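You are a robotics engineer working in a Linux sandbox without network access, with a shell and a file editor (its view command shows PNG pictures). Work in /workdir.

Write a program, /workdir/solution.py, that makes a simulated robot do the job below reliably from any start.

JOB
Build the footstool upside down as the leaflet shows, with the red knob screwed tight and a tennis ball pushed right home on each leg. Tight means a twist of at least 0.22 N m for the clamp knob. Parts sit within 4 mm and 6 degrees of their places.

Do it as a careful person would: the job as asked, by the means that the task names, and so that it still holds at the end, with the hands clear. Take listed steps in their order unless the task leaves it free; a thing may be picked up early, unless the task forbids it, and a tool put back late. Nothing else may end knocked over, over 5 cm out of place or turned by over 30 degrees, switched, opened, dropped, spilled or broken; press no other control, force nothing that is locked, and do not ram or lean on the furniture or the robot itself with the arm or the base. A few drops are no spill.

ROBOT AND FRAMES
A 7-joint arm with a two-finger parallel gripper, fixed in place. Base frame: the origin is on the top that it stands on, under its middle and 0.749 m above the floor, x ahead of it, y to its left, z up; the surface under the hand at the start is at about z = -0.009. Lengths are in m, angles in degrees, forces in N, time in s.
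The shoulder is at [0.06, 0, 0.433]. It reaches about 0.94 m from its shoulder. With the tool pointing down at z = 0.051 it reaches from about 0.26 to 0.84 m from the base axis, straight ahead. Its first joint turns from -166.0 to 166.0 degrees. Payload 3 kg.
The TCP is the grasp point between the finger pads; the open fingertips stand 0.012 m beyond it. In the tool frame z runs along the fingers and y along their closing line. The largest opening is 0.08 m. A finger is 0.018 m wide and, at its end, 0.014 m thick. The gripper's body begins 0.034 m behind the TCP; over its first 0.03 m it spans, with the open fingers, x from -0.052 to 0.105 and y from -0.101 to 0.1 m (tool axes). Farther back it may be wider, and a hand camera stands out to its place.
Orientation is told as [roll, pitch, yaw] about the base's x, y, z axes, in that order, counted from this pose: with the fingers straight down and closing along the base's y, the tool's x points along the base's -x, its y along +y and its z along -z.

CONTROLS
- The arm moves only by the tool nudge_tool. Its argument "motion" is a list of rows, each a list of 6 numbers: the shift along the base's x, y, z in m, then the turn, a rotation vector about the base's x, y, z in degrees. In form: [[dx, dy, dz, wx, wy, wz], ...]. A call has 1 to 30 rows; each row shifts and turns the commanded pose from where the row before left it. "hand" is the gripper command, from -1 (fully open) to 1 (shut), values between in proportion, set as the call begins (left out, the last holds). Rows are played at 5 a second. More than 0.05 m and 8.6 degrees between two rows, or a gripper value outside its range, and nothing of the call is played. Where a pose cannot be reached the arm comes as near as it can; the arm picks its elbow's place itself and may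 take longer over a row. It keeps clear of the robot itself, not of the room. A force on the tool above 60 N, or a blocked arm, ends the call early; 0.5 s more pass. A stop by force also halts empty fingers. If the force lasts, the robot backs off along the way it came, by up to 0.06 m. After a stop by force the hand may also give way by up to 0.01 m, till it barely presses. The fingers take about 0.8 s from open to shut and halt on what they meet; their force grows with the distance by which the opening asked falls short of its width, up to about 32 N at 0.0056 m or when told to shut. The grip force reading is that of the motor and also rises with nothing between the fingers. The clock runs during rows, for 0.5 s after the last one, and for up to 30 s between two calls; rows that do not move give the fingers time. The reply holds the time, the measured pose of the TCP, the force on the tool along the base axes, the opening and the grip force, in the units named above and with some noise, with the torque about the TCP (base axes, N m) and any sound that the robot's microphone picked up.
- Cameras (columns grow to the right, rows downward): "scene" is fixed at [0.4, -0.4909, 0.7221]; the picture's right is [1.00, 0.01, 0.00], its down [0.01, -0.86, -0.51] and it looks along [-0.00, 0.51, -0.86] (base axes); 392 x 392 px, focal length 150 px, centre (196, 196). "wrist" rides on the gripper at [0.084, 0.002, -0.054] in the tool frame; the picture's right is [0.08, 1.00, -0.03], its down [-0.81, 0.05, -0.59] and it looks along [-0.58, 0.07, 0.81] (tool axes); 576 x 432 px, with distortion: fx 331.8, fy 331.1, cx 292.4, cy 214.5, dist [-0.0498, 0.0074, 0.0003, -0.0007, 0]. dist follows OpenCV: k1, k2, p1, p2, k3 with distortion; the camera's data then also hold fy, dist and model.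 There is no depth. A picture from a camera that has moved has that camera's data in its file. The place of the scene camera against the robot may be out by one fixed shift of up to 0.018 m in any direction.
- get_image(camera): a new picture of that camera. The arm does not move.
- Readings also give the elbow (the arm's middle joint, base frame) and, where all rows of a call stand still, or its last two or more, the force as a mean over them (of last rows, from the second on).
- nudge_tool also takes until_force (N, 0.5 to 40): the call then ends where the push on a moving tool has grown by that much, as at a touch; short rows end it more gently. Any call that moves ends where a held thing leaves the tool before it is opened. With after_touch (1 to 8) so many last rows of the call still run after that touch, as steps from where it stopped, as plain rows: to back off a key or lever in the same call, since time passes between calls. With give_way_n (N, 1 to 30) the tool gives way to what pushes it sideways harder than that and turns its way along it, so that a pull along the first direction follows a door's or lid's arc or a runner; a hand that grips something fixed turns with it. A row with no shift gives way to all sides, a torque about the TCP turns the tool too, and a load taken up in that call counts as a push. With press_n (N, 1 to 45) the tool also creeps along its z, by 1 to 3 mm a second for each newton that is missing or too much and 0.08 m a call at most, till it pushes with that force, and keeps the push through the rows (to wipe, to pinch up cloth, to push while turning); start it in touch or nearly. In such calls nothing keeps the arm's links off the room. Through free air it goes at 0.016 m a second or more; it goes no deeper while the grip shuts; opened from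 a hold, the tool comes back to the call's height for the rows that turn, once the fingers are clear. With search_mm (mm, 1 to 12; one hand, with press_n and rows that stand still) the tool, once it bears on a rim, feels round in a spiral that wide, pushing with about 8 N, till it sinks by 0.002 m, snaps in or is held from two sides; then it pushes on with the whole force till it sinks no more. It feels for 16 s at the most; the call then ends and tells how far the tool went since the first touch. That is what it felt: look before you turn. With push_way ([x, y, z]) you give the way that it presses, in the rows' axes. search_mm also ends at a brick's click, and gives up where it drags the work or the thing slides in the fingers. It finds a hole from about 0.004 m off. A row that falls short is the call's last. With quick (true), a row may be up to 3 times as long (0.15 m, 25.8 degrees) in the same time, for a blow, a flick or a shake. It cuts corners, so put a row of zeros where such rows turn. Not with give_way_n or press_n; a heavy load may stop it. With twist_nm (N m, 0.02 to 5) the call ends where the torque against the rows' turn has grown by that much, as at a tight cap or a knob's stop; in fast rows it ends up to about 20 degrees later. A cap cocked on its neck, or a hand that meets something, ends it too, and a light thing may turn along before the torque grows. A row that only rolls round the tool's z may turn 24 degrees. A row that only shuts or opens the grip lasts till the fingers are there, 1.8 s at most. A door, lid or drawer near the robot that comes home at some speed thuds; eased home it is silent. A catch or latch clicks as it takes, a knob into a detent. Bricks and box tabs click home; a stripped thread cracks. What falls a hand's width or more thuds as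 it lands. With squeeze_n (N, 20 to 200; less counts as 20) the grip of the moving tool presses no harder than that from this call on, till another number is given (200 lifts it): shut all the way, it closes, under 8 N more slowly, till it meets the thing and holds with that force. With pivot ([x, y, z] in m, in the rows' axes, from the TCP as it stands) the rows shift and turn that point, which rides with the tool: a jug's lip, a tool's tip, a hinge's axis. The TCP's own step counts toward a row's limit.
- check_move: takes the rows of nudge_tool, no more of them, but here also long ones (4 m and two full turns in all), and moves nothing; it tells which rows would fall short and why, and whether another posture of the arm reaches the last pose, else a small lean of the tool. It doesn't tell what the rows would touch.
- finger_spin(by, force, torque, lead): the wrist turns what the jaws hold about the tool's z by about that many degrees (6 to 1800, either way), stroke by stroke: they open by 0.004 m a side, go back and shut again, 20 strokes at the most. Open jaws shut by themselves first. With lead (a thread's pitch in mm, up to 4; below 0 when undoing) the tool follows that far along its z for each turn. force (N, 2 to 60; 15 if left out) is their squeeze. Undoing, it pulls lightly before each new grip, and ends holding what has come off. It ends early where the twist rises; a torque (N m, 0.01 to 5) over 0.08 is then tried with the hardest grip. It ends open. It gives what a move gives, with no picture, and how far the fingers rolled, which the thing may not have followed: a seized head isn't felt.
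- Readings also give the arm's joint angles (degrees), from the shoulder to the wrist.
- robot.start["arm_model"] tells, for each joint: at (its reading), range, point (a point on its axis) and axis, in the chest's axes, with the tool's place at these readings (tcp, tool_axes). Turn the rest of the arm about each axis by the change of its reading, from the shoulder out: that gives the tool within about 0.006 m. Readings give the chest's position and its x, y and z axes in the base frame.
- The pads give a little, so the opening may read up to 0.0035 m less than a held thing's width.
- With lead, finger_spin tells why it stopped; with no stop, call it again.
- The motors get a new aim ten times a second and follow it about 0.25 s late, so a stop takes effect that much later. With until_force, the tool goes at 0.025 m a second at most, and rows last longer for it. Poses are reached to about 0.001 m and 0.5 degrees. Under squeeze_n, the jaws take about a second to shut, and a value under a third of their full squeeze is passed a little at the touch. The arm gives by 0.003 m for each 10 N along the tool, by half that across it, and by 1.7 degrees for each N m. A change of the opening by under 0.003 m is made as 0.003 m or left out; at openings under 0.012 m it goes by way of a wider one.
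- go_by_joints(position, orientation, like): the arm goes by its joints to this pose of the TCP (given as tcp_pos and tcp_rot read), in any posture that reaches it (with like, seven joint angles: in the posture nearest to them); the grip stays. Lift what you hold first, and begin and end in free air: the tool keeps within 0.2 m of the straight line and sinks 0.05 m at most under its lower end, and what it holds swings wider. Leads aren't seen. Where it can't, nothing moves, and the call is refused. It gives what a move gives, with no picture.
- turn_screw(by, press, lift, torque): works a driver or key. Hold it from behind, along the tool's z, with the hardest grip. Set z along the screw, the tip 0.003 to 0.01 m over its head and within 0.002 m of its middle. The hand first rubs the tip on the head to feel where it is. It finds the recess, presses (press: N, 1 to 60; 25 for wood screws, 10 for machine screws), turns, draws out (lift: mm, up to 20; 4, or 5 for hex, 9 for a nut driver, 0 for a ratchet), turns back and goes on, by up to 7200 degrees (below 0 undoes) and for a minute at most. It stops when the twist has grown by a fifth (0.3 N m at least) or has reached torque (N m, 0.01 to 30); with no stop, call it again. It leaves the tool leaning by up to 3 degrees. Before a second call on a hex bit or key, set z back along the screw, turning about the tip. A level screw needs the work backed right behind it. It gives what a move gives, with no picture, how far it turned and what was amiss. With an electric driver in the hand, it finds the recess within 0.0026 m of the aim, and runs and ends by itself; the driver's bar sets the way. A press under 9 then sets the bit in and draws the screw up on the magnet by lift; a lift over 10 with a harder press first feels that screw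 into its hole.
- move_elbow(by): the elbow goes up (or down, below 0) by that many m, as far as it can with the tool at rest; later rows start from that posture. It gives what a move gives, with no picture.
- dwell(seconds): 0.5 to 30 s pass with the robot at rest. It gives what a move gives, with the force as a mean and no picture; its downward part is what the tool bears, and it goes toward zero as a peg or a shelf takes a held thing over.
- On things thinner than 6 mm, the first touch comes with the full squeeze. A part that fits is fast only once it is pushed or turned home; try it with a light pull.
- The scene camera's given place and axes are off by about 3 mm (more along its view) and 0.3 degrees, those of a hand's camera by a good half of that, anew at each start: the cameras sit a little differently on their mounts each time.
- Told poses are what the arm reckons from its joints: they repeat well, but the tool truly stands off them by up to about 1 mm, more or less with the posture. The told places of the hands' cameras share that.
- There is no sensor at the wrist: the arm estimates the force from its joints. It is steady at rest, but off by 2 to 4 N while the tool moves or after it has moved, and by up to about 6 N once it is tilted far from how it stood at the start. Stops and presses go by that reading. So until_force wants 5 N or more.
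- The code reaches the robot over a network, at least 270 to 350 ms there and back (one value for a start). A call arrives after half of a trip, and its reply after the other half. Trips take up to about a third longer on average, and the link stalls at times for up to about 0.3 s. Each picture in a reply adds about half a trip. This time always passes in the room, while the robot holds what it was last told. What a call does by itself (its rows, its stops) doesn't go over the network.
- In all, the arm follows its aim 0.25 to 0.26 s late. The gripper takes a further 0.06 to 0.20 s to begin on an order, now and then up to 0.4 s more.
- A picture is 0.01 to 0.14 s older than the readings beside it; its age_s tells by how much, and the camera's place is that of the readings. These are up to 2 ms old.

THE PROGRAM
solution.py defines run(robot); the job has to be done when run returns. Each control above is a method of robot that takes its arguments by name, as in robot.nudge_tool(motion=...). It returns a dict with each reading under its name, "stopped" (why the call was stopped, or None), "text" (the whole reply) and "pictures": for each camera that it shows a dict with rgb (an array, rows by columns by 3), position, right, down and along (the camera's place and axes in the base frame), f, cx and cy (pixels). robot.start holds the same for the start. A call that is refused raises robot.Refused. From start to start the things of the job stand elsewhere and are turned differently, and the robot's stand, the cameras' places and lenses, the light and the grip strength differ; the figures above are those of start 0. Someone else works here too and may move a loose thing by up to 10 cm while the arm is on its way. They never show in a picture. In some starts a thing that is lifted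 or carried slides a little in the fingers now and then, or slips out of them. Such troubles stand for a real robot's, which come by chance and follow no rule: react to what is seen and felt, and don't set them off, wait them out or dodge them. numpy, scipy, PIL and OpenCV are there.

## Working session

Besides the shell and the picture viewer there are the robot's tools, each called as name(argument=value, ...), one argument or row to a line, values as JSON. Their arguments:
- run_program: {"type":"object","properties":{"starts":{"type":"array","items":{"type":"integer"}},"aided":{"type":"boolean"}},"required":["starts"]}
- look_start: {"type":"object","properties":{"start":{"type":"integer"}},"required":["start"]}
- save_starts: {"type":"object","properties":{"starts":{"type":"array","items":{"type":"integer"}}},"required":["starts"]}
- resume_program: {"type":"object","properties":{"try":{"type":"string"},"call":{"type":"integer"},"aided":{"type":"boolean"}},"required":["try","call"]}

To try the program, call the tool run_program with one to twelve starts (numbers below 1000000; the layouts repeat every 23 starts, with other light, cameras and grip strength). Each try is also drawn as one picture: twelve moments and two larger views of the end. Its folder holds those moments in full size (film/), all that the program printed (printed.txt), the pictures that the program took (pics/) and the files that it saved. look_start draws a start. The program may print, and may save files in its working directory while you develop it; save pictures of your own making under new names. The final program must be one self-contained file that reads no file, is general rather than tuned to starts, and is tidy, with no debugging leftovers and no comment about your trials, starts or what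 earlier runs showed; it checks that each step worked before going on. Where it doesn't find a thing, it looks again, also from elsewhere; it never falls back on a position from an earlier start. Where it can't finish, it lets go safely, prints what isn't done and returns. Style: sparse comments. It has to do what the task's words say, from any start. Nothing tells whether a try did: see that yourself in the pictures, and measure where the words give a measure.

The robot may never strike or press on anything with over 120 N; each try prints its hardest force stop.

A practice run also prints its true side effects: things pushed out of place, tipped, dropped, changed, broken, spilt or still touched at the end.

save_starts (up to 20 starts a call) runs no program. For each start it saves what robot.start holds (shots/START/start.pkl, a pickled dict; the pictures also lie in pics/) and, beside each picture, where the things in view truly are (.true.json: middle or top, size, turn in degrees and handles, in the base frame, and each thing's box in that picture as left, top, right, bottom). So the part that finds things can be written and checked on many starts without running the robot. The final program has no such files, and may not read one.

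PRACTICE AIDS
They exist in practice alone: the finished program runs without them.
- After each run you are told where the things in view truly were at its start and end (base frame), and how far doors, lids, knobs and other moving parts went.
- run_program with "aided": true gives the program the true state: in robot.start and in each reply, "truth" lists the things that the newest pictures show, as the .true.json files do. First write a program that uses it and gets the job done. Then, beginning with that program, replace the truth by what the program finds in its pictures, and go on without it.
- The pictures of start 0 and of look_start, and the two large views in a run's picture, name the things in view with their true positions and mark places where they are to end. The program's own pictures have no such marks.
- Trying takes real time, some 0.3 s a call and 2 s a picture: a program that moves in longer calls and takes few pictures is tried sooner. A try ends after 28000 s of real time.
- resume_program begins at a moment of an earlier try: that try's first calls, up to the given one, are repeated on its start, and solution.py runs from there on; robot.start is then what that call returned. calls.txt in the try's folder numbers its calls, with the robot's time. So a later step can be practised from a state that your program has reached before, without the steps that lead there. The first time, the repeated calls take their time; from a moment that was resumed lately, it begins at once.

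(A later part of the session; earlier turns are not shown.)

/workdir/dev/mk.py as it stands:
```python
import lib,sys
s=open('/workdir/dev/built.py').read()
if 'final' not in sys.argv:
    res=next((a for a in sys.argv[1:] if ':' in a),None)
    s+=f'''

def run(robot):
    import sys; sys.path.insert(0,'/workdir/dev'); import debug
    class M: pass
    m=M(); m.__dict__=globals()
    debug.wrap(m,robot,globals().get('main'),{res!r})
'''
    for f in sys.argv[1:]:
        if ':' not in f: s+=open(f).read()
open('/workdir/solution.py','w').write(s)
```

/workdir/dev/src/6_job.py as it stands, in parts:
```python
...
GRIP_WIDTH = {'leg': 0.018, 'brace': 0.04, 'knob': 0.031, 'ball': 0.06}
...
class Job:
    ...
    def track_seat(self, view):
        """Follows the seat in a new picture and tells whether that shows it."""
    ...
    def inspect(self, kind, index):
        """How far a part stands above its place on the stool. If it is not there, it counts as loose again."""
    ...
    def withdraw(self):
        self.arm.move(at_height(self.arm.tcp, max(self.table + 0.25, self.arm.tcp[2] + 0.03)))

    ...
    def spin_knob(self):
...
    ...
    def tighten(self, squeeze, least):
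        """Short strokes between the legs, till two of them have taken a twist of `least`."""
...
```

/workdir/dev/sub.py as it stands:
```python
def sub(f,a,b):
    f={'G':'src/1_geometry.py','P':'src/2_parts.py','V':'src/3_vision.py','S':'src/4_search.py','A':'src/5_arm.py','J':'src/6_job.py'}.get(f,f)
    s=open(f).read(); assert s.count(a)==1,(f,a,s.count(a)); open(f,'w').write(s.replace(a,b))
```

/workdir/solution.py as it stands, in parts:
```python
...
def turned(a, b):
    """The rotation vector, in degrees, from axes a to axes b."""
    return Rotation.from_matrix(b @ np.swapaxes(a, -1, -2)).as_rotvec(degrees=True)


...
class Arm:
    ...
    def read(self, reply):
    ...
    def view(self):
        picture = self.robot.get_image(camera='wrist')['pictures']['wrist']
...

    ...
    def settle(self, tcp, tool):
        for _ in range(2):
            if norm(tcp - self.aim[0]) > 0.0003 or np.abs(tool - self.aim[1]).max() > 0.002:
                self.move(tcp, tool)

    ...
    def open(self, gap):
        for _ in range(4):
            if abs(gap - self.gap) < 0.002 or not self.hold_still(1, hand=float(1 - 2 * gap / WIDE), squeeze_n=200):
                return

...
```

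```bash
cd /workdir/dev; cat src/6_job.py
```

```text
# ---------------------------------------------------------------- the job

STEPS = [('leg', i) for i in range(4)] + [('brace', 0), ('knob', 0)] + [('ball', i) for i in range(4)]
LEG_TOP = SOCKET_FLOOR + LEG_LENGTH
# Heights on the stool: where a part ends, where it begins to go on, and how far it slides on freely.
HOME = {'leg': SOCKET_FLOOR, 'brace': 0.105, 'knob': 0.12, 'ball': LEG_TOP - 0.024}
ENTRY = {'leg': SOCKET_RIM, 'brace': LEG_TOP, 'knob': ROD_TOP, 'ball': LEG_TOP + BALL_MIDDLE}
REST = dict(HOME, knob=0.127)
SLACK = {'leg': 0.022, 'brace': 0.012, 'knob': 0.0028, 'ball': 0.043}
PROUD = {'leg': 0.004, 'brace': 0.006, 'knob': 0.013, 'ball': 0.05}
HOVER = {'leg': 0.05, 'brace': 0.03, 'knob': 0.03, 'ball': 0.03}
SQUEEZE = {'leg': 36, 'brace': 36, 'knob': 24, 'ball': 20}
GRIP_HEIGHT = {'leg': 0.128, 'brace': 0.012, 'knob': 0.02, 'ball': 0.0}
GRIP_WIDTH = {'leg': 0.018, 'brace': 0.04, 'knob': 0.031, 'ball': 0.06}
OPENING = {kind: width + 0.02 for kind, width in GRIP_WIDTH.items()}


def width_at(thing, point):
    if thing.kind == 'brace' and norm(point - thing.p) > 0.05:
        return RING_WIDTH
    return LEG_WIDTH if thing.kind == 'leg' and norm(point - thing.p) < LEG_SHOULDER else GRIP_WIDTH[thing.kind]


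def between_pads(thing):
    """Shutting fingers centre a part and set it square to their closing line."""
    if thing.kind == 'ball':
        return replace(thing, p=thing.p * [1, 0, 1])
    grip, rot = thing.p - dot(thing.p, thing.axis) * thing.axis, swing(thing.axis, unit(thing.axis * [1, 0, 1]))
    return thing.moved(rot, grip * [1, 0, 1] - rot @ grip)


class Job:
    def __init__(self, robot):
        self.arm = Arm(robot)
        self.seat = self.leaflet = None
        self.loose = []
        self.holders = []
        self.clearings = []  # flat spots from which a part has been taken
        self.misses = []  # place and closing line of grips that came to nothing
        self.placed = []  # steps whose part is on the stool
        self.done = []  # steps whose part is also fast
        self.held = None  # in the tool frame
        self.fallen = False  # the last part reached the stool by slipping out of the fingers
        self.setbacks = 0  # in the present step

    # ---- what is where

    @property
    def table(self):
        return self.seat.p[2] if self.seat else 0.0

    def goal(self, kind, index, height=None):
        spot = SOCKETS[index] * (kind in ('leg', 'ball'))
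        return replace(self.seat, kind=kind, p=self.seat.place(spot + UP * (HOME[kind] if height is None else height)))

    def fixtures(self):
        return [t for t in (self.seat, self.leaflet) if t] + [self.goal(*step) for step in self.placed]

    def missing(self, kind):
        return sum(step[0] == kind and step not in self.placed for step in STEPS)

    def obstacles(self, floor=0.0, but=None):
        floor = self.table + floor if self.leaflet else LEAFLET[2] + 0.02
        things = [t for t in self.fixtures() + self.loose + self.holders if t is not but]
        return STAND + [ground(floor)] + [distance for t in things for distance in solids(t)]

    def in_hand(self):
        return self.held.moved(self.arm.tool, self.arm.tcp)

    def shape(self):
        """The hand as it is now, with room for a held leg to slide down."""
        held = [self.held] if self.held else []
        return hand_shape(self.arm.gap, *held, *[replace(t, p=t.p - 0.02 * t.axis) for t in held if t.kind == 'leg'])

    def lose(self, thing, why):
        below = at_height(thing.middle, self.table + BALL_MIDDLE * (thing.kind == 'ball'))
        self.loose.insert(0, Thing(thing.kind, below))
        raise Setback(f'the {thing.kind} {why}')

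    def check_grip(self):
        gone = 'left the tool' in str(self.arm.reply['stopped'])
        if self.held and (gone or self.arm.gap < 0.55 * GRIP_WIDTH[self.held.kind]):
            thing, self.held = self.in_hand(), None
            step = STEPS[len(self.done)]
            if apart(thing.p, self.goal(*step).p) > 0.04:
                self.lose(thing, 'slipped out of the fingers')
            self.placed.append(step)
            self.fallen = thing.kind != 'knob'
            raise Setback(f'the {thing.kind} slipped out of the fingers above its place')

    def travel(self, q):
        for _ in range(3):
            stops = route(self.arm.q, q, self.shape(), self.obstacles(0.015))
            if stops:
                break
            self.arm.rise(0.06, step=0.01)
        else:
            raise Setback('there is no clear way')
        for stop in stops:
            stopped = self.arm.glide(stop) if self.held else self.arm.go(stop)
            self.check_grip()
            if stopped:
                raise Setback('the arm met something on its way')

    # ---- looking

    def look(self, point, distance=0.3, earlier=()):
        """A view of the point along a free line of sight, at an angle to the earlier views."""
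        yaws, pitches = combinations(np.arange(0, 360, 15), np.arange(-40, 51, 10))
        tools = attitude(yaws, pitches)
        sights = tools @ self.arm.sight
        places = point - distance * sights - tools @ self.arm.camera
        cost, q = postures(places[:, None], tools, self.shape(), self.obstacles(), self.arm.q, room=0.015)
        cost += np.abs(pitches) / 10 + np.abs(between(sights, -UP) - 30) / 10
        cost += 300 * np.maximum(self.table + 0.2 - places[:, 2], 0)
        cost += min(self.setbacks, 3) * np.cos(np.radians(yaws + 137 * self.setbacks))  # another side for each new try
        for view in earlier:
            cost += np.maximum(36 + 8 * len(earlier) - between(sights, unit(point - view.eye)), 0) / 2
        lines = point - sights[:, None] * np.linspace(0.04, distance, 14)[:, None]
        for obstacle in self.obstacles(-1):
            if obstacle(point) > 0.02:
                cost += 8 * (obstacle(lines).min(1) < 0.02)
        if not np.isfinite(cost.min()):
            raise Setback('there is no place to look from')
        self.travel(q[cost.argmin()])
        return self.arm.view()

    def look_round(self, point, distance=0.3, count=2):
        views = []
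        for _ in range(count):
            views.append(self.look(point, distance, views))
        return views

    def sweep(self, offset=0):
        """Pictures of everything within reach, from high above."""
        views = []
        for azimuth in np.linspace(-100, 100, 6)[::1 if self.arm.q[0] < 0 else -1] - offset:
            for q in ([azimuth, -28, 0, 122, 0, 100, 0], [azimuth * 0.85, -15, 0, 115, 0, 115, 0]):
                self.travel(np.array(q, float))
                views.append(self.arm.view())
        return views

    def take_stock(self, views, centre, radius, kinds=tuple(HOME), anyhow=None):
        """Brings the list of loose parts up to date and returns those that the views show."""
        seen = []
        for kind in filter(self.missing, kinds):
            found = detect(kind, views, centre, radius, self.table, self.seat.scale, self.fixtures(), kind == anyhow)
            found = found[:self.missing(kind)]
            if kind == anyhow == 'ball':
                found = [with_hole(t, views, self.fixtures() + [f for f in found if f is not t]) for t in found]
            if kind == anyhow == 'brace':
                found = [with_hub(t, views, self.fixtures()) for t in found]
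            unseen = [t for t in self.loose if t.kind == kind and all(apart(t.middle, f.middle) > 0.02 for f in found)]
            unseen.sort(key=lambda t: (t.support == 0, -apart(t.p, centre)))
            self.loose = [t for t in self.loose if t.kind != kind] + (found + unseen)[:self.missing(kind)]
            seen += found
        return seen

    def calibrate(self, seat, views, height=0.01):
        self.arm.flaws[:] = 0
        return fit(seat, views, leeway(height=height, yaw=5, scale=0.03), reach=0.01, calibrate=True)

    def survey(self):
        self.seat = self.leaflet = None
        self.arm.move(at_height(self.arm.tcp, max(self.arm.tcp[2], 0.43)), step=0.04)
        views = []
        for offset in (0, 20):
            views += self.sweep(offset)
            guesses = candidates('seat', views, SHOULDER + [0.2, 0, 0], 0.9, 0.0, 1.0)[:4]
            seat = best(self.calibrate(guess, views) for guess in guesses)
            if seat and seat.support > SURE['seat']:
                self.seat = self.calibrate(seat, views)
                balls = [t.p for t in self.take_stock(views, self.seat.p, 0.55, ('leg', 'ball')) if t.kind == 'ball']
                if balls:
                    break
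        else:
            raise Setback('the seat or the balls are nowhere to be seen')
        views += self.look_round(np.median(balls, 0), 0.65)
        self.leaflet = find_leaflet(views, self.seat, np.median(balls, 0))
        self.gauge(views)
        self.holders = [Thing('cup' if t.kind == 'leg' else 'peg', at_height(t.p, self.table + TRAY_FLOOR))
                        for t in self.take_stock(views, self.seat.p, 0.55) if t.kind in ('leg', 'ball')]

    def above(self, point, rise, yaws=range(0, 360, 15)):
        """Takes the empty hand, as upright as it gets, to a place from where it can sink to the point."""
        yaws, pitches = combinations(yaws, [0, 5, -5, 10, -10, 20, -20, 30, 40])
        tools = self.seat.rot @ attitude(yaws, pitches)
        ways = np.tile([point + rise * UP, point], (len(tools), 1, 1))
        cost, q = postures(ways, tools, self.shape(), self.obstacles(), self.arm.q)
        cost += np.abs(pitches) / 3
        if not np.isfinite(cost.min()):
            raise Setback('the hand cannot get above the work')
        self.travel(q[cost.argmin()])
        self.arm.settle(ways[0, 0], tools[cost.argmin()])

    def gauge(self, views):
        """Measures the seat, and with it the flaws of camera and arm, in pictures with the wrist turned."""
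        arm = self.arm
        self.above(self.seat.place(UP * (ROD_TOP + 0.03)), 0.04)
        upright, close = arm.q.copy(), []
        for roll in (100, -45, -190):
            q = np.append(upright[:6], roll)
            if clearance(q, hand_shape(WIDE), self.obstacles()) > 0.01:
                self.travel(q)
                close.append(arm.view())
        self.seat = self.calibrate(self.seat, views + close)

    def track_seat(self, view):
        """Follows the seat in a new picture and tells whether that shows it."""
        screens = self.fixtures() + [self.in_hand()] if self.held else self.fixtures()
        for yaw in (0, -5, -10, -15, 5, -20, -25):
            seat = fit(replace(self.seat, rot=self.seat.rot @ turn(2, yaw)), [view], leeway(0.003, yaw=2), screens)
            if seat.support > 0.7 and len(view.outline(seat, screens)[0]) > 30:
                self.seat = seat
                return True
        return False

    def find_seat(self):
        """Looks for the seat round its last place; its sockets keep their numbers."""
        views = []
        for distance in (0.4, 0.45, 0.55, 0.6):
            views.append(self.look(self.seat.middle, distance, views))
            fits = []
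            for guess in [self.seat] + candidates('seat', views, self.seat.p, 0.2, self.table, self.seat.scale)[:3]:
                quarters = np.round(heading(guess.rot[:, 0] @ self.seat.rot) / 90)
                guess = replace(guess, rot=guess.rot @ turn(2, -90 * quarters))
                rot = guess.rot @ self.seat.rot.T
                built = [self.goal(*step).moved(rot, guess.p - rot @ self.seat.p) for step in self.placed]
                fits.append(fit(guess, views, leeway(yaw=5), built, reach=0.008))
            seat = best(fits)
            if len(views) > 1 and seat.support > 0.55:
                self.seat = seat
                return
        raise Setback('the seat is not to be seen')

    def find(self, kind):
        """A loose part of that kind as it lies now, and the views that show it. One that got lost comes first."""
        parts = [t for t in self.loose if t.kind == kind]
        parts.sort(key=lambda t: (t.support > 0, apart(t.p, SHOULDER) + len(self.missed(t))))
        place = parts[0].middle if parts else self.seat.middle

        def search(views, centre, radius):
            found = self.take_stock(views, centre, radius + 0.09 * (kind == 'brace'), anyhow=kind)
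            found = [t for t in found if t.kind == kind and all(apart(t.middle, p.middle) > 0.015 for p in parts[1:])]
            return sorted(found, key=lambda t: apart(t.middle, centre))

        for distance, count, radius in ((0.3, 2, 0.14), (0.45, 3, 0.3), (None, None, 0.75)):
            views = self.look_round(place, distance, count) if distance else self.sweep()
            for thing in search(views, place, radius)[:2]:
                if count == 2 and thing.tilt < 5 and apart(thing.middle, place) < 0.05:
                    return thing, views
                closer = self.look_round(thing.middle, 0.28, 3) + views[:count or 0]
                for confirmed in search(closer, thing.middle, 0.14):
                    return confirmed, closer
        self.loose = [t for t in self.loose if t not in parts[:1]]
        raise Setback(f'the {kind} is nowhere to be seen')

    def inspect(self, kind, index):
        """How far a part stands above its place on the stool. If it is not there, it counts as loose again."""
        for thorough in (False, True)[self.fallen:]:
            views = self.look_round(self.goal(kind, index).middle, 0.3, 3) if thorough else [self.arm.view()]
            if not any(map(self.track_seat, views)):
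                self.find_seat()
            goal = self.goal(kind, index)
            others = [self.seat] + [self.goal(*s) for s in self.placed if s not in ((kind, index), ('brace', 0))]
            freedom = leeway(0.001, 0.004, lean=1.5 * (kind == 'leg'), yaw=kind == 'brace')
            guesses = [replace(goal, p=goal.p + rise * UP) for rise in np.arange(0, PROUD[kind], 0.012)]
            seen = best(fit(guess, views, freedom, others, 0.008) for guess in (guesses if thorough else guesses[:1]))
            rise = seen.p[2] - goal.p[2]
            sure = seen.support > 0.45 if thorough else seen.support > 0.65 and apart(seen.p, goal.p) < 0.003
            if sure and -0.005 < rise < PROUD[kind]:
                return rise
        self.placed.remove((kind, index))
        self.fallen = False
        return self.lose(goal, 'is not in its place')

    # ---- taking a part

    def missed(self, thing):
        return [line for place, line in self.misses if apart(place, thing.middle) < 0.01]

    def plan_placing(self, held, index):
        """Cost and posture for holding a part above its entry, from where it can sink to its place."""
        kind = held.kind
        goal = self.goal(kind, index, 0.0)
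        tools = goal.rot @ turn(2, np.arange(0, 360, 90 if kind == 'brace' else 10)) @ held.rot.T
        heights = np.linspace(ENTRY[kind] + HOVER[kind], REST[kind], 3)
        ways = goal.place(np.outer(heights, UP)) - (tools @ held.p)[:, None]
< truncated lines 289-375 >
...m = [distance(self.seat.p + shifts) - beyond.get(t.kind, 0)
                    for t in [self.leaflet] + self.loose + self.holders for distance in solids(t)]
            shift = shifts[np.argmax(np.min(room, 0) - 0.2 * norm(shifts))]
            socket = max(self.seat.place(SOCKETS + UP * (SOCKET_RIM - 0.01)), key=lambda p: dot(p, shift))
            if self.drag(socket, shift):
                self.seat = replace(self.seat, p=self.seat.p + shift)
            self.find_seat()
            if apart(self.seat.p, SHOULDER) < 0.305:
                raise Setback('the seat is still too near')

    def seize(self, thing, views, index):
        arm, kind = self.arm, thing.kind
        q, tcp, tool = self.plan_grip(thing, index)
        self.misses.append((thing.middle, tool[:, 1]))
        arm.open(OPENING[kind])
        self.travel(q)
        others = [t for t in self.fixtures() + self.loose + self.holders if t is not thing]
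        lean = 3 * (thing.tilt > 5 and kind != 'ball')
        views.append(arm.view())
        fine = fit(thing, views, leeway(0.005, 0.002, lean, yaw=3 if kind == 'brace' else lean), others)
        if fit(fine, views[-1:], leeway(0.0007, 0.0007), others, reach=0.002).support < 0.4:
            if len(self.missed(thing)) == 1:
                raise Setback(f'the {kind} has been moved')
            fine = thing
        tcp = fine.place((tcp - thing.p) @ thing.rot / thing.scale)
        if kind == 'brace':
            tool = fine.rot @ thing.rot.T @ tool
        ahead = tool[:, 2]
        arm.settle(tcp - ahead * dot(tcp - arm.tcp, ahead), tool)
        arm.move(tcp + 0.002 * (kind == 'brace') * ahead, tool, step=0.004, until_force=8)
        if dot(tcp - arm.tcp, ahead) > {'leg': 0.012, 'ball': 0.009}.get(kind, 0.006):
            raise Setback(f'something is in the way of the fingers at the {kind}')
        arm.shut(SQUEEZE[kind])
        if abs(arm.gap - width_at(fine, tcp) * thing.scale) > 0.004:
            arm.open(OPENING[kind])
            raise Setback(f'the fingers missed the {kind}')
        self.loose.remove(thing)
        self.misses.pop()
        self.held = between_pads(fine.moved(arm.tool.T, -arm.tcp @ arm.tool))

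    def fetch(self, kind, index):
        """Picks up a part of that kind and returns it as it lay."""
        self.arm.open(WIDE)
        thing, views = self.find(kind)
        self.seize(thing, views, index)
        if kind in ('brace', 'knob') and thing.tilt < 3 and thing.p[2] < self.table + 2 * TRAY_FLOOR:
            self.clearings.append(thing.p)
        self.lift()
        return thing

    def lift(self):
        """Lifts the gripped part. If the jaws close up meanwhile it is sliding out, and is set back at once."""
        arm, gap = self.arm, self.arm.gap
        arm.rise(0.065, step=0.01)
        self.check_grip()
        if arm.gap < 0.97 * gap:
            arm.rise(-0.065, step=0.005, until_force=6)
            thing = self.in_hand()
            self.let_go()
            self.lose(thing, 'was sliding out of the fingers')

    def put_down(self):
        """Sets the held part down on a clear spot, as nearly upright as the hand allows."""
        arm, held = self.arm, self.held
        spots = self.seat.place(circle(0.1, SEAT_TOP, 4)) if held.kind == 'leg' else np.array(self.clearings)
        if not len(spots):
            spots = at_height(arm.tcp, self.table)[None]
        if held.kind == 'brace':
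            spots = np.vstack([spots, spots - 0.04 * outward(spots)])
        which, yaws, pitches = combinations(np.arange(len(spots)), np.arange(0, 360, 20), np.arange(-100, 91, 10))
        tools = attitude(yaws, pitches + np.degrees(np.arctan2(held.axis[0], -held.axis[2])) % 10)
        tcp = spots[which] - tools @ held.middle
        tcp[:, 2] = spots[which, 2] + depth(np.vstack([held.hull, fingertips(arm.gap)]), tools)
        ok = body_clearance(tcp, tools, [ground(self.table + 0.008)]) > 0
        tcp, tools = tcp[ok], tools[ok]
        ways = np.stack([tcp + 0.05 * UP, tcp + 0.004 * UP, tcp - 0.05 * tools[:, :, 2]], 1)
        cost, q = postures(ways, tools, hand_shape(OPENING[held.kind], held), self.obstacles(-0.02), arm.q)
        tilt = between(tools @ held.axis, UP)
        if held.kind == 'leg':  # one that would not stand is laid flat
            tilt = np.minimum(tilt, 10 + np.abs(tilt - 90))
        i = np.argmin(cost + tilt + 100 * (apart(tcp, SHOULDER) - 0.5) ** 2)
        if not np.isfinite(cost[i]):
            raise Setback(f'there is no room to set the {held.kind} down')
        self.travel(q[i])
        arm.move(tcp[i] - 0.008 * UP, tools[i], step=0.0025, until_force=6)
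        self.check_grip()
        self.loose.insert(0, replace(self.in_hand(), support=0.0))
        self.let_go()
        arm.move(ways[i, 2], step=0.01)

    # ---- fitting a part

    def bring(self, index):
        for trusting in (False, True):
            cost, q = self.plan_placing(self.held, index)
            if not np.isfinite(cost):
                raise Setback(f'the {self.held.kind} cannot be brought to its place')
            self.travel(q)
            before = self.seat
            if not self.track_seat(self.arm.view()) and not trusting:
                self.find_seat()
            elif apart(before.p, self.seat.p) < 0.01:
                return

    def line_up(self, index, offset):
        """Holds the part upright just above its entry, shifted across and along the closing line."""
        arm, thing = self.arm, self.in_hand()
        goal = self.goal(thing.kind, index, ENTRY[thing.kind] + HOVER[thing.kind] - 0.015)
        tool = swing(thing.axis, UP) @ arm.tool
        if thing.kind == 'brace':
            tool = turn(2, 45 - (heading(thing.rot[:, 0] @ goal.rot) + 45) % 90) @ tool
        tcp = goal.p - tool @ self.held.p + np.dot(offset, [np.cross(tool[:, 1], UP), tool[:, 1]])
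        if tcp[2] > arm.tcp[2]:
            arm.rise(tcp[2] - arm.tcp[2] + 0.003, step=0.01)
        arm.settle(tcp, tool)
        self.check_grip()

    def sink(self, index):
        """Lowers the part till it bears on something and tells whether that is where it should."""
        arm, kind = self.arm, self.held.kind

        def short():
            self.check_grip()
            return self.in_hand().p[2] - self.goal(kind, index, REST[kind]).p[2]

        for _ in range(5):
            before = short()
            if not arm.rise(-before - 0.008, step=0.0025, until_force=8) and short() < -0.0065:
                raise Setback(f'the {kind} found nothing to bear on')
            if short() > SLACK[kind]:
                arm.press(12)
            if not SLACK[kind] < short() < before - 0.002:
                break
        return short() <= SLACK[kind]

    def sound(self, index):
        """Feels whether and how far the held leg has slid down, by standing it beside its socket."""
        arm, floor = self.arm, self.goal('leg', index).p[2]
        self.line_up(index, (0, np.copysign(0.034, dot(self.seat.p - arm.tcp, arm.tool[:, 1]))))
        arm.rise(floor - self.in_hand().p[2], step=0.0025, until_force=6)
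        self.check_grip()
        slide = self.in_hand().p[2] - floor
        self.held.p -= slide * UP @ arm.tool
        return slide > 0.005

    def let_go(self):
        self.arm.open(OPENING[self.held.kind])
        self.held = None

    def withdraw(self):
        self.arm.move(at_height(self.arm.tcp, max(self.table + 0.25, self.arm.tcp[2] + 0.03)))

    def insert(self, kind, index):
        """Takes a part, turning it upright first if need be, and slides it to its place."""
        for _ in range(4):
            lying = not self.held and self.fetch(kind, index).tilt > 15
            awkward = lying and (kind == 'knob' or kind == 'leg' and norm(self.held.p) < LEG_SHOULDER)
            if not awkward and np.isfinite(self.plan_placing(self.held, index)[0]):
                break
            self.put_down()
        else:
            raise Setback(f'the {kind} cannot be turned upright')
        self.bring(index)
        self.arm.snapped = False
        offsets = [(0, 0), (4, 0), (-4, 0), (0, 3), (0, -3), (8, 0), (-8, 0)]
        for offset in {'leg': offsets[:1] * 2, 'knob': offsets[:5]}.get(kind, offsets):
            self.line_up(index, np.array(offset) / 1000)
            if self.sink(index):
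                self.let_go()
                self.placed.append((kind, index))
                self.withdraw()
                return
            if kind == 'leg' and not self.sound(index):  # each miss tips a leg further, so it is gripped afresh
                break
        self.line_up(index, (0, 0))
        self.put_down()
        raise Setback(f'the {kind} did not go on')

    def take_off(self, kind, index):
        """A part that fell into its place may have jammed, so it is taken off to be fitted properly."""
        self.arm.open(WIDE)
        thing = self.goal(kind, index, HOME[kind] + max(self.inspect(kind, index), 0))
        self.placed.remove((kind, index))
        self.loose.append(thing)
        try:
            self.seize(thing, [], index)
        except Setback:
            self.placed.append((kind, index))
            self.loose.remove(thing)
            raise
        self.fallen = False
        self.arm.rise(ENTRY[kind] + HOVER[kind] - HOME[kind], step=0.005)
        self.check_grip()

    def spin_knob(self):
        """Runs the knob down by its top, where the hand can turn above the legs, till three strokes in a row stall."""
        arm, stalls = self.arm, 0
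        height = UP * (self.seat.scale * LEG_TOP - PALM + 0.003)
        arm.open(OPENING['knob'])
        self.above(self.seat.p + height, 0.06, heading(outward(self.seat.p) @ self.seat.rot) + np.arange(0, 91, 15))
        upright = swing(arm.tool[:, 2], -UP) @ arm.tool
        for _ in range(30):
            arm.settle(self.seat.p + height, turn(2, 60) @ upright)
            arm.shut(20)
            stopped = arm.move(arm.aim[0], turn(2, -60) @ upright, turn_step=8, twist_nm=0.15)
            stalls = stalls + 1 if stopped and turned(upright, arm.tool)[2] > 30 else 0
            arm.open(OPENING['knob'])
            if stalls == 3 or not self.track_seat(arm.view()):
                break
        self.withdraw()

    def tighten(self, squeeze, least):
        """Short strokes between the legs, till two of them have taken a twist of `least`."""
        arm, twists = self.arm, []
        yaw = 90 * round((heading(outward(self.seat.p) @ self.seat.rot) + 45) / 90) + 12
        self.above(self.seat.place(UP * (LEG_TOP - PALM + 0.01)), 0.06, [yaw])
        for _ in range(7):
            arm.settle(self.goal('knob', 0).place(UP * GRIP_HEIGHT['knob']), self.seat.rot @ attitude(yaw, 0))
            twists.append(self.stroke(squeeze))
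            tight = sum(twist > least for twist in twists) == 2
            free = len(twists) > 2 and max(twists) < 0.12
            if tight or free or not self.track_seat(arm.view()):
                break
        self.withdraw()
        return tight

    def stroke(self, squeeze):
        """Turns the knob a little, pressing down so that the seat stays, and returns the twist that this took."""
        arm, twists, idle = self.arm, [], self.arm.twist
        stopped = arm.shut(squeeze)
        while not stopped and len(twists) < 8 and abs(arm.gap - GRIP_WIDTH['knob']) < 0.005:
            stopped = arm.call('nudge_tool', arm.aim, motion=[[0, 0, 0, 0, 0, -3]], press_n=8)
            twists.append(arm.twist)
        arm.open(OPENING['knob'])
        if len(twists) < 8:
            raise Setback('the fingers have no steady hold on the knob')
        return np.mean(twists[1:]) - (idle + arm.twist) / 2

    def screw_knob(self):
        """A hard grip on the stiff stool makes the arm shudder, so the squeeze grows only as needed."""
        for squeeze, least in ((30, 0.32), (32, 0.31), (35, 0.3), (38, 0.28), (38, 0.26), (38, 0.24)):
            self.spin_knob()
            if self.inspect('knob', 0) < 0.004 and self.tighten(squeeze, least):
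                return
        raise Setback('the knob does not get tight')

    def press_ball(self, index):
        """Pushes on the ball with shut fingers, harder and harder, till it snaps home."""
        arm = self.arm
        top = self.goal('ball', index).place(UP * BALL_RADIUS)
        arm.shut(20)
        if between(arm.tool[:, 2], -UP) > 5 or apart(arm.tcp, top) > 0.02:
            self.above(top + FINGERTIP * UP, 0.06)
        corner = np.array([np.clip(-0.05 * arm.tool[2, 0], -0.008, 0.008), 0, FINGERTIP])
        tcp = top - arm.tool @ corner
        arm.settle(at_height(tcp, arm.tcp[2]), arm.tool)
        arm.move(tcp - 0.004 * UP, step=0.004, until_force=8)
        for push in [0.001] + [0.006] * 12:
            if arm.load > (15 if arm.snapped else 50) or arm.rise(-min(push, (56 - arm.load) / 3500), step=0.003):
                break
        self.withdraw()
        if self.inspect('ball', index) > 0.003 and not arm.snapped:
            raise Setback('the ball is not home')

    def fit_part(self, kind, index):
        if self.fallen and self.setbacks < 5:
            self.take_off(kind, index)
        if (kind, index) not in self.placed:
            self.insert(kind, index)
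        self.inspect(kind, index)
        self.fallen = False
        if kind == 'knob':
            self.screw_knob()
        if kind == 'ball':
            self.press_ball(index)
        self.done.append((kind, index))

    # ---- the whole job

    def persist(self, tries, action, *arguments):
        """Tries an action again after each setback and tells whether it worked in the end."""
        self.setbacks = 0
        while self.setbacks < tries:
            try:
                action(*arguments)
                return True
            except (Setback, ValueError) as setback:
                self.setbacks += 1
                print(f'Setback: {setback}.')
                with suppress(Setback):
                    self.back_off()
        return False

    def back_off(self):
        arm = self.arm
        if self.held:
            self.withdraw()
            self.check_grip()
        else:
            arm.move(arm.tcp + 0.06 * unit(0.3 * UP - arm.tool[:, 2]))

    def stand_clear(self):
        if self.held:
            with suppress(Setback):
                self.put_down()
        if self.held:
            self.arm.move(at_height(self.arm.tcp, self.table), step=0.01, until_force=6)
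            self.let_go()
        self.withdraw()

    def build(self):
        if self.persist(3, self.survey):
            self.persist(2, self.make_room)
            for step in STEPS:
                if not self.persist(8, self.fit_part, *step):
                    break
        self.persist(2, self.stand_clear)
        left = [f'{kind} {index + 1}' if kind in ('leg', 'ball') else kind for kind, index in STEPS[len(self.done):]]
        print(f'Not done: {", ".join(left)}.' if left else 'The footstool is built.')


def run(robot):
    Job(robot).build()
```

```bash
cd /workdir/dev; sed -n 286,380p src/6_job.py; cat x9.py; cat sp.py
```

```text
        tools = goal.rot @ turn(2, np.arange(0, 360, 90 if kind == 'brace' else 10)) @ held.rot.T
        heights = np.linspace(ENTRY[kind] + HOVER[kind], REST[kind], 3)
        ways = goal.place(np.outer(heights, UP)) - (tools @ held.p)[:, None]
        cost, q = postures(ways, tools, hand_shape(OPENING[kind]), self.obstacles(), self.arm.q)
        return cost.min(), q[cost.argmin()]

    def grips(self, thing, short, by_ring):
        """TCP places and tool axes with which the fingers get round a part, and how makeshift each grip is."""
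        kind, lying = thing.kind, thing.tilt > 15
        frame, yaws, pitches = turn(2, heading(outward(thing.p))), np.arange(0, 360, 15), np.arange(-160, 161, 10)
        heights = [GRIP_HEIGHT[kind]]
        if by_ring:
            frame, yaws, pitches = thing.rot, np.arange(45, 360, 90), np.arange(-175, 180, 10)
            heights = [RING_HEIGHT / 2]
        elif kind == 'brace':
            frame, yaws, pitches = thing.rot, np.arange(0, 360, 90), np.arange(-12, 13, 3)
        elif lying and kind != 'ball':
            frame = swing(UP, thing.axis) @ turn(2, heading(thing.axis))
            heights = [0.135, 0.115, 0.095, 0.065, 0.04, 0.015] if kind == 'leg' else [0.013]
        heights, yaws, pitches = combinations(heights, yaws, pitches)
        tools = frame @ attitude(yaws, pitches)
        rings = turn(2, yaws - 45 + 180 * (pitches < 0)) @ SOCKETS[0]
        tcp = thing.place(np.outer(heights, UP) + by_ring * rings) + short * unit(SHOULDER - thing.p)
        tcp -= (0.002 * (kind == 'ball') + 0.006 * by_ring) * tools[:, :, 2]
        lowest = thing.hull[:, 2].min() + depth(fingertips(OPENING[kind]), tools)
        lift = np.maximum(lowest - tcp[:, 2], 0) * (kind != 'brace' or by_ring)
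        tcp[:, 2] += lift
        ok = (lift < 0.007) & (between(tools[:, :, 2], -UP) < 66)
        ok &= np.abs(tools[:, :, 1] @ thing.axis) < 0.85
        ok &= body_clearance(tcp, tools, [ground(self.table + 0.008), *solids(thing)]) > 0
        return tcp[ok], tools[ok], 11000 * short + by_ring * (5 + 500 * (thing.hull[:, 2].max() - tcp[ok, 2]))

    def plan_grip(self, thing, index):
        """Posture before the approach, TCP place and tool axes of the best grip."""
        kind = thing.kind
        styles = [(0, False), (0.005, False), (0.009, False)] + [(0, True)] * (kind == 'brace')
        tcp, tools, makeshift = map(np.concatenate, zip(*(self.grips(thing, *style) for style in styles)))
        back = tools[:, :, 2] * (0.08 if kind == 'ball' else 0.06)
        ways = np.stack([tcp - back, tcp - back / 2, tcp, tcp + 0.06 * UP], 1)
        cost, q = postures(ways, tools, hand_shape(OPENING[kind]), self.obstacles(-0.02, thing), self.arm.q)
        axes = thing.axis @ tools
        cost += between(axes, -UP) * np.where(axes[:, 0] < 0, 0.5, 0.3) * (3 if kind == 'brace' else 1)
        cost += makeshift + 200 * np.abs(tools[:, 2, 1]) ** 3
        cost += sum(8 * (tools[:, :, 1] @ line) ** 2 for line in self.missed(thing))
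        judged = np.zeros(len(cost), bool)
        while np.isfinite(cost).any():
            i = cost.argmin()
            if judged[i]:
                return q[i], tcp[i], tools[i]
            alike = ~judged & (between(axes, axes[i]) < 2) & (norm(tcp - tcp[i]) < 0.015)
            cost[alike] += min(self.plan_placing(thing.moved(tools[i].T, -tcp[i] @ tools[i]), index)[0], 70)
            judged |= alike
        self.misses.append((thing.middle, UP))
        if apart(thing.p, SHOULDER) > 0.8:
            self.draw_tray(thing)
        raise Setback(f'the {kind} cannot be gripped where it is')

    def drag(self, grip, shift):
        """Slides what it finds at that grip point over the table."""
        arm = self.arm
        self.above(grip, 0.08)
        arm.open(0.055)
        arm.move(grip, step=0.005, until_force=8)
        arm.shut(20)
        caught = arm.gap > 0.008
        if caught:
            arm.move(arm.tcp + shift, step=0.003)
        arm.open(0.055)
        arm.rise(0.08)
        return caught

    def draw_tray(self, thing):
        """Draws the tray of a part that is out of reach a little nearer, by an empty peg."""
        near = [t for t in self.holders + self.loose if apart(t.p, thing.p) < 0.2]
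        shift = -0.025 * outward(thing.p)
        for peg in sorted(near, key=lambda t: apart(t.p, SHOULDER)):
            empty = peg.kind == 'peg' and all(apart(peg.p, t.p) > 0.04 for t in self.loose)
            if empty and self.drag(peg.p + UP * (FINGERTIP + 0.003), shift):
                for t in near:
                    t.p = t.p + shift
                return

    def make_room(self):
        """Slides the seat a little outward if the arm cannot stand upright over its middle."""
        lack = min(0.33 - apart(self.seat.p, SHOULDER), 0.048)
        if lack > 0.012:
            veers = np.arange(-45, 46, 5)
            shifts = turn(2, veers) @ outward(self.seat.p) * (lack / np.cos(np.radians(veers)))[:, None]
            beyond = {'leaflet': -0.025, 'brace': 0.035, 'cup': 0.02, 'peg': 0.05}  # where foot or tray really ends
            room = [distance(self.seat.p + shifts) - beyond.get(t.kind, 0)
                    for t in [self.leaflet] + self.loose + self.holders for distance in solids(t)]
            shift = shifts[np.argmax(np.min(room, 0) - 0.2 * norm(shifts))]
            socket = max(self.seat.place(SOCKETS + UP * (SOCKET_RIM - 0.01)), key=lambda p: dot(p, shift))
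            if self.drag(socket, shift):
                self.seat = replace(self.seat, p=self.seat.p + shift)


def main(job):
    if ('knob', 0) not in job.placed: job.placed.append(('knob', 0))
    job.loose = [t for t in job.loose if t.kind != 'knob']
    job.persist(2, job.fit_part, 'knob', 0)
import re,sys,numpy as np
for r in sys.argv[1:]:
    o=[];y0=0
    for l in open(f'/workdir/runs/{r}/log.txt'):
        m=re.match(r'  #(\d+) nudge (.*?) -> t(\d+) \[(.*?)\] \[(.*?)\] F \[(.*?)\] Tz (\S+) gap (\S+)(.*)',l)
        if m:
            y=float(m.group(5).split()[2])
            if 'twist' in m.group(2):
                p=np.array(m.group(4).split(),float); p0=p if not o else p0
                o.append(f"{(y0-y)%360:.0f}{'S' if 'row' in m.group(9) else ''}{'!'+m.group(9) if 'limit' in m.group(9) else ''}/{m.group(7)}/d{np.linalg.norm(p-p0):.0f}")
            y0=y
        if l.startswith(('TIGHT','PRINT',' INSPECT knob',' SEAT False')) and o: o.append('<'+l.strip()[:50]+'>')
        if l.startswith('STEP ball'): break
    print(r,*o)
```

```bash
cd /workdir/dev; sed -n 150,277p src/5_arm.py; python3 sp.py 064_start307 064_start300 064_start305 | cut -c1-600
```

```text
def route(start, goal, shape, obstacles):
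    """Postures to pass through: the direct way if it is clear, else the lowest detour that is; None if none is."""
    def crowding(a, b):
        share = np.linspace(0, 1, 40)
        clear = clearance(a + share[:, None] * (b - a), shape, obstacles)
        wanted = np.minimum(0.029, np.minimum(clear[0] + 0.1 * share, clear[-1] + 0.1 * (1 - share))) - 0.004
        blocked = clear.min() < min(clear[0], clear[-1], 0.008) - 0.004
        return np.inf if blocked else 2000 * np.max(wanted - clear, initial=0)

    def ascents(q):
        tcp, tool, _ = forward(q)
        lifts = np.outer([0.025, 0.05, 0.08, 0.12, 0.17, 0.23], UP)
        if apart(tcp, SHOULDER) < 0.32:  # the elbow cannot fold enough to rise straight up here
            lifts = np.vstack([lifts + slant * lifts[:, 2:] * outward(tcp) for slant in (0, 1.2, 0.6)])
        cost, vias = postures(tcp + lifts[:, None], np.tile(tool, (len(lifts), 1, 1)), shape, obstacles, q)
        ways = [[q]] + [[q, via] for via in vias[np.isfinite(cost)]]
        high = np.array([heading(tcp - SHOULDER), -5, 0, 115, 0, 70, q[6]])
        ways += [ways[-1] + [via] for via in (ways[-1][-1] - 12 * np.eye(7)[1], (ways[-1][-1] + high) / 2, high)]
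        heights = [forward(np.array(way))[0][:, 2].max() for way in ways]
        return [(0.3 * len(way) + 30 * z * z + sum(map(crowding, way, way[1:])) / 4, way)
                for way, z in zip(ways, heights)]

    least, stops = np.inf, None
    pairs = sorted(product(ascents(start), ascents(goal)), key=lambda pair: pair[0][0] + pair[1][0])
    for (up, first), (down, last) in pairs:
        cost = up + down + (up + down < least and crowding(first[-1], last[-1]))
        if cost < least:
            least, stops = cost, first + last[::-1]
    return stops and [q for a, b in zip(stops, stops[1:]) for q in stretches(a, b)]


def stretches(a, b):
    """Splits a move by joints into parts that each keep near the straight line, so that the arm takes no other way."""
    path = forward(np.linspace(a, b, 9))[0]
    if norm(path - np.linspace(path[0], path[-1], 9)).max() < 0.045:
        return [b]
    return stretches(a, (a + b) / 2) + stretches((a + b) / 2, b)


# ---------------------------------------------------------------- the robot

class Setback(Exception):
    """A step did not work; it may be tried again."""


class Arm:
    def __init__(self, robot):
        self.robot = robot
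        self.flaws = np.zeros(11)
        self.snapped = False
        self.read(robot.start)
        self.aim = self.tcp, self.tool  # the commanded pose, from which rows count
        first = self.view()
        self.camera = (first.eye - self.tcp) @ self.tool
        self.sight = unit(first.told_axes @ [0, -0.1, 1]) @ self.tool

    def read(self, reply):
        self.reply = reply
        self.tcp = np.array(reply['tcp_pos'], float)
        self.tool = Rotation.from_euler('xyz', reply['tcp_rot'], degrees=True).as_matrix() @ DOWN
        self.q = np.array(reply['joint angles'], float)
        self.gap = reply['finger_gap']
        self.load, self.twist = reply['wrist_force'][2], reply['wrist_torque'][2]
        self.snapped |= 'snap' in reply.get('text', '')

    def call(self, control, aim, **arguments):
        """Returns why the call was stopped, if it was."""
        try:
            self.read(getattr(self.robot, control)(**arguments))
        except self.robot.Refused as refusal:
            raise Setback(f'{control} was refused: {refusal}') from refusal
        arrived = norm(self.tcp - aim[0]) < 0.0016 and np.abs(self.tool - aim[1]).max() < 0.012
        self.aim = aim if arrived and not self.reply['stopped'] else (self.tcp, self.tool)
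        return self.reply['stopped']

    def view(self):
        picture = self.robot.get_image(camera='wrist')['pictures']['wrist']
        return View(picture, self.tcp, self.tool, self.gap, self.q, self.flaws)

    def move(self, tcp, tool=None, step=0.02, turn_step=6.0, **options):
        tool = self.aim[1] if tool is None else tool
        way = np.append(tcp - self.aim[0], turned(self.aim[1], tool))
        rows = int(np.clip(np.ceil(max(norm(way[:3]) / step, norm(way[3:]) / turn_step)), 1, 30))
        return self.call('nudge_tool', (tcp, tool), motion=[(way / rows).tolist()] * rows, **options)

    def rise(self, height, **options):
        return self.move(self.aim[0] + height * UP, **options)

    def settle(self, tcp, tool):
        for _ in range(2):
            if norm(tcp - self.aim[0]) > 0.0003 or np.abs(tool - self.aim[1]).max() > 0.002:
                self.move(tcp, tool)

    def hold_still(self, rows, **options):
        return self.call('nudge_tool', self.aim, motion=[[0.0] * 6] * rows, **options)

    def open(self, gap):
        for _ in range(4):
            if abs(gap - self.gap) < 0.002 or not self.hold_still(1, hand=float(1 - 2 * gap / WIDE), squeeze_n=200):
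                return

    def shut(self, squeeze):
        return self.hold_still(1, hand=1.0, squeeze_n=squeeze)

    def press(self, force, rows=8):
        return self.hold_still(rows, press_n=force, push_way=[0, 0, -1])

    def go(self, q):
        tcp, tool, _ = forward(q)
        angles = Rotation.from_matrix(tool @ DOWN).as_euler('xyz', degrees=True).tolist()
        return self.call('go_by_joints', (tcp, tool), position=tcp.tolist(), orientation=angles, like=q.tolist())

    def glide(self, q):
        """The same way as `go`, but slowly."""
        tcp, tool, _ = forward(np.linspace(self.q, q, 21))
        rows = 20 * max(norm(np.diff(tcp, axis=0)).max() / 0.018, norm(turned(tool[:-1], tool[1:])).max() / 6)
        for part in np.array_split(np.linspace(self.q, q, int(rows) + 2)[1:], int(rows) // 20 + 1):
            tcp, tool = (np.concatenate([[now], later]) for now, later in zip(self.aim, forward(part)))
            motion = np.hstack([np.diff(tcp, axis=0), turned(tool[:-1], tool[1:])])
            stopped = self.call('nudge_tool', (tcp[-1], tool[-1]), motion=motion.tolist())
            if not stopped and np.abs(self.q - part[-1])[3:].max() > 6:
                with suppress(Setback):
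                    stopped = self.go(part[-1])
            if stopped:
                return stopped
        return None
064_start307 121/0.21/d0 120/0.12/d0 16S/0.12/d1 120/0.25/d1 120/0.13/d1 31S/0.26/d1 48S/0.17/d1 21S/0.26/d2 45S/0.15/d1 16S/0.23/d2 105S/0.26/d1 15S/0.14/d2 120/0.2/d1 120/0.09/d1 91S/0.13/d1 36S/0.13/d2 5S/0.23/d2 4S/0.17/d2 23S/0.13/d2 <INSPECT knob 0 3.1> <TIGHT False [-0.05, -0.09, -0.02]> 120/0.01/d1 36S/0.1/d2 24S/0.16/d2 120/0.26/d1 14S/0.23/d2 17S/0.18/d2 9S/0.09/d1 <INSPECT knob 0 1.6> <TIGHT False [-0.01, -0.0, 0.05]> 120/0.15/d1 63S/0.17/d1 120/0.23/d1 75S/0.19/d1 68S/0.24/d1 120/0.27/d1 17S/0.07/d2 6S/0.13/d2 7S/0.18/d2 <INSPECT knob 0 -0.3> <TIGHT True [0.17, 0.35, 0.44]>
064_start300 6S/0.07/d0 12S/-0.12/d0 10S/-0.06/d0 <INSPECT knob 0 5.6> 120/0.08/d1 19S/0.04/d1 114S/-0.02/d1 120/-0.17/d0 8S/-0.17/d1 120/-0.07/d1 25S/-0.08/d1 120/-0.1/d1 120/-0.21/d1 16S/-0.2/d0 120/-0.01/d1 23S/-0.08/d1 120/-0.19/d1 29S/0.01/d1 21S/-0.04/d1 45S/-0.05/d1 14S/-0.01/d1 120/-0.16/d2 5S/-0.08/d1 120/-0.13/d1 120/-0.12/d1 9S/-0.16/d1 21S/-0.18/d1 31S/-0.07/d1 42S/-0.14/d2 50S/-0.19/d2 120/-0.18/d2 120/-0.13/d2 9S/-0.15/d2 19S/-0.16/d2 <INSPECT knob 0 -0.1> <TIGHT True [0.13, 0.39, 0.44]>
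064_start305 2S/-0.27/d0 20S/0.03/d2 2S/-0.26/d2 <INSPECT knob 0 5.8> 6S/-0.14/d1 120/0.0/d1 9S/-0.08/d1 120/-0.09/d2 120/-0.07/d2 120/-0.16/d1 28S/-0.28/d1 120/-0.21/d2 29S/-0.02/d2 13S/-0.21/d2 120/-0.12/d1 120/-0.09/d1 31S/-0.02/d1 2S/-0.02/d1 121/-0.09/d2 37S/-0.14/d2 4S/0.09/d1 23S/-0.22/d2 120/-0.12/d2 11S/-0.02/d1 120/-0.19/d2 41S/0.02/d1 18S/-0.22/d2 120/-0.25/d2 120/-0.04/d2 120/-0.18/d2 16S/0.06/d2 120/-0.07/d2 7S/-0.1/d2 120/-0.22/d2 <INSPECT knob 0 -0.2> <TIGHT True [0.01, 0.24, 0.38, 0.24, 0.52]>
```

```bash
cd /workdir/dev; cp -r src ../tmp/src_064; python3 - <<'E'
from sub import sub
sub('J','''        for _ in range(30):
            arm.settle(self.seat.p + height''','''        for _ in range(45):
            arm.settle(self.seat.p + height''')
sub('J','twist_nm=0.15)\n            stalls = stalls + 1 if stopped and turned(upright, arm.tool)[2] > 30 else 0','twist_nm=0.18)\n            stalls = stalls + 1 if stopped and turned(upright, arm.tool)[2] > 30 else 0')
sub('J','"""Short strokes between the legs, till two of them have taken a twist of `least`."""','"""Short strokes between the legs, till two have taken a twist of `least`. Returns the twist that two took."""')
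sub('J','''            tight = sum(twist > least for twist in twists) == 2
            free = len(twists) > 2 and max(twists) < 0.12
            if tight or free or not self.track_seat(arm.view()):
                break
        self.withdraw()
        return tight
''','''            proven = sorted(twists + [0])[-2]
            free = len(twists) > 2 and max(twists) < FREE_TWIST
            if proven > least or free or not self.track_seat(arm.view()):
                break
        self.withdraw()
        return proven
''')
sub('J','''        for squeeze, least in ((30, 0.32), (32, 0.31), (35, 0.3), (38, 0.28), (38, 0.26), (38, 0.24)):
            self.spin_knob()
            if self.inspect('knob', 0) < 0.004 and self.tighten(squeeze, least):
                return
''','''        squeeze, least = 30, 0.32
        for _ in range(9):
            self.spin_knob()
            twist = self.tighten(squeeze, least) if self.inspect('knob', 0) < 0.004 else 0
            if twist > least:
                return
            if twist > FREE_TWIST:
                squeeze, least = min(squeeze + 2.5, 38), max(least - 0.015, 0.24)
''')
sub('J','''OPENING = {kind''','''FREE_TWIST = 0.12
OPENING = {kind''')
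E
python3 - <<'E'
import re
p='/workdir/dev/src/6_job.py'
s=open(p).read()
s=s.replace("FREE_TWIST = 0.12\nOPENING = {kind: width + 0.02 for kind, width in GRIP_WIDTH.items()}\n","OPENING = {kind: width + 0.02 for kind, width in GRIP_WIDTH.items()}\nFREE_TWIST = 0.12  # a knob that takes less is not yet down on the brace\n")
open(p,'w').write(s)
E
python3 mk.py final; awk 'length>120' ../solution.py; python3 -m pyflakes ../solution.py; head -30 ../solution.py; grep -n "open(\|import\|print(" ../solution.py | grep -v "arm.open\|def open"
```

```text
"""Builds the footstool upside down: four legs, the cross brace, the clamp knob, four tennis balls."""
from contextlib import suppress
from dataclasses import dataclass, field, replace
from functools import cached_property
from itertools import product

import cv2
import numpy as np
from scipy.linalg import block_diag
from scipy.spatial.transform import Rotation

UP = np.array([0.0, 0.0, 1.0])
DOWN = np.diag([-1.0, 1.0, -1.0])


# ---------------------------------------------------------------- geometry

def norm(v):
    return np.linalg.norm(v, axis=-1)


def unit(v):
    return v / np.maximum(norm(v), 1e-12)[..., None]


def dot(a, b):
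    return np.sum(a * b, -1)


def apart(a, b):
2:from contextlib import suppress
3:from dataclasses import dataclass, field, replace
4:from functools import cached_property
5:from itertools import product
7:import cv2
8:import numpy as np
9:from scipy.linalg import block_diag
10:from scipy.spatial.transform import Rotation
1518:                print(f'Setback: {setback}.')
1548:        print(f'Not done: {", ".join(left)}.' if left else 'The footstool is built.')
python3.13: No module named pyflakes
```

```bash
cd /workdir; grep -n "FREE_TWIST\|twist_nm\|proven" solution.py; python3 -c "import ast;ast.parse(open('solution.py').read());print('ok')"; tail -5 solution.py; ls runs | tail -5; df -h . | tail -1
```

```text
866:FREE_TWIST = 0.12  # a knob that takes less is not yet down on the brace
1430:            stopped = arm.move(arm.aim[0], turn(2, -60) @ upright, turn_step=8, twist_nm=0.18)
1445:            proven = sorted(twists + [0])[-2]
1446:            free = len(twists) > 2 and max(twists) < FREE_TWIST
1447:            if proven > least or free or not self.track_seat(arm.view()):
1450:        return proven
1472:            if twist > FREE_TWIST:
ok
        print(f'Not done: {", ".join(left)}.' if left else 'The footstool is built.')


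def run(robot):
    Job(robot).build()
064_start309
064_start313
064_start319
064_start38
064_start44
/dev/vda        252G  6.5G   75G   9% /
```

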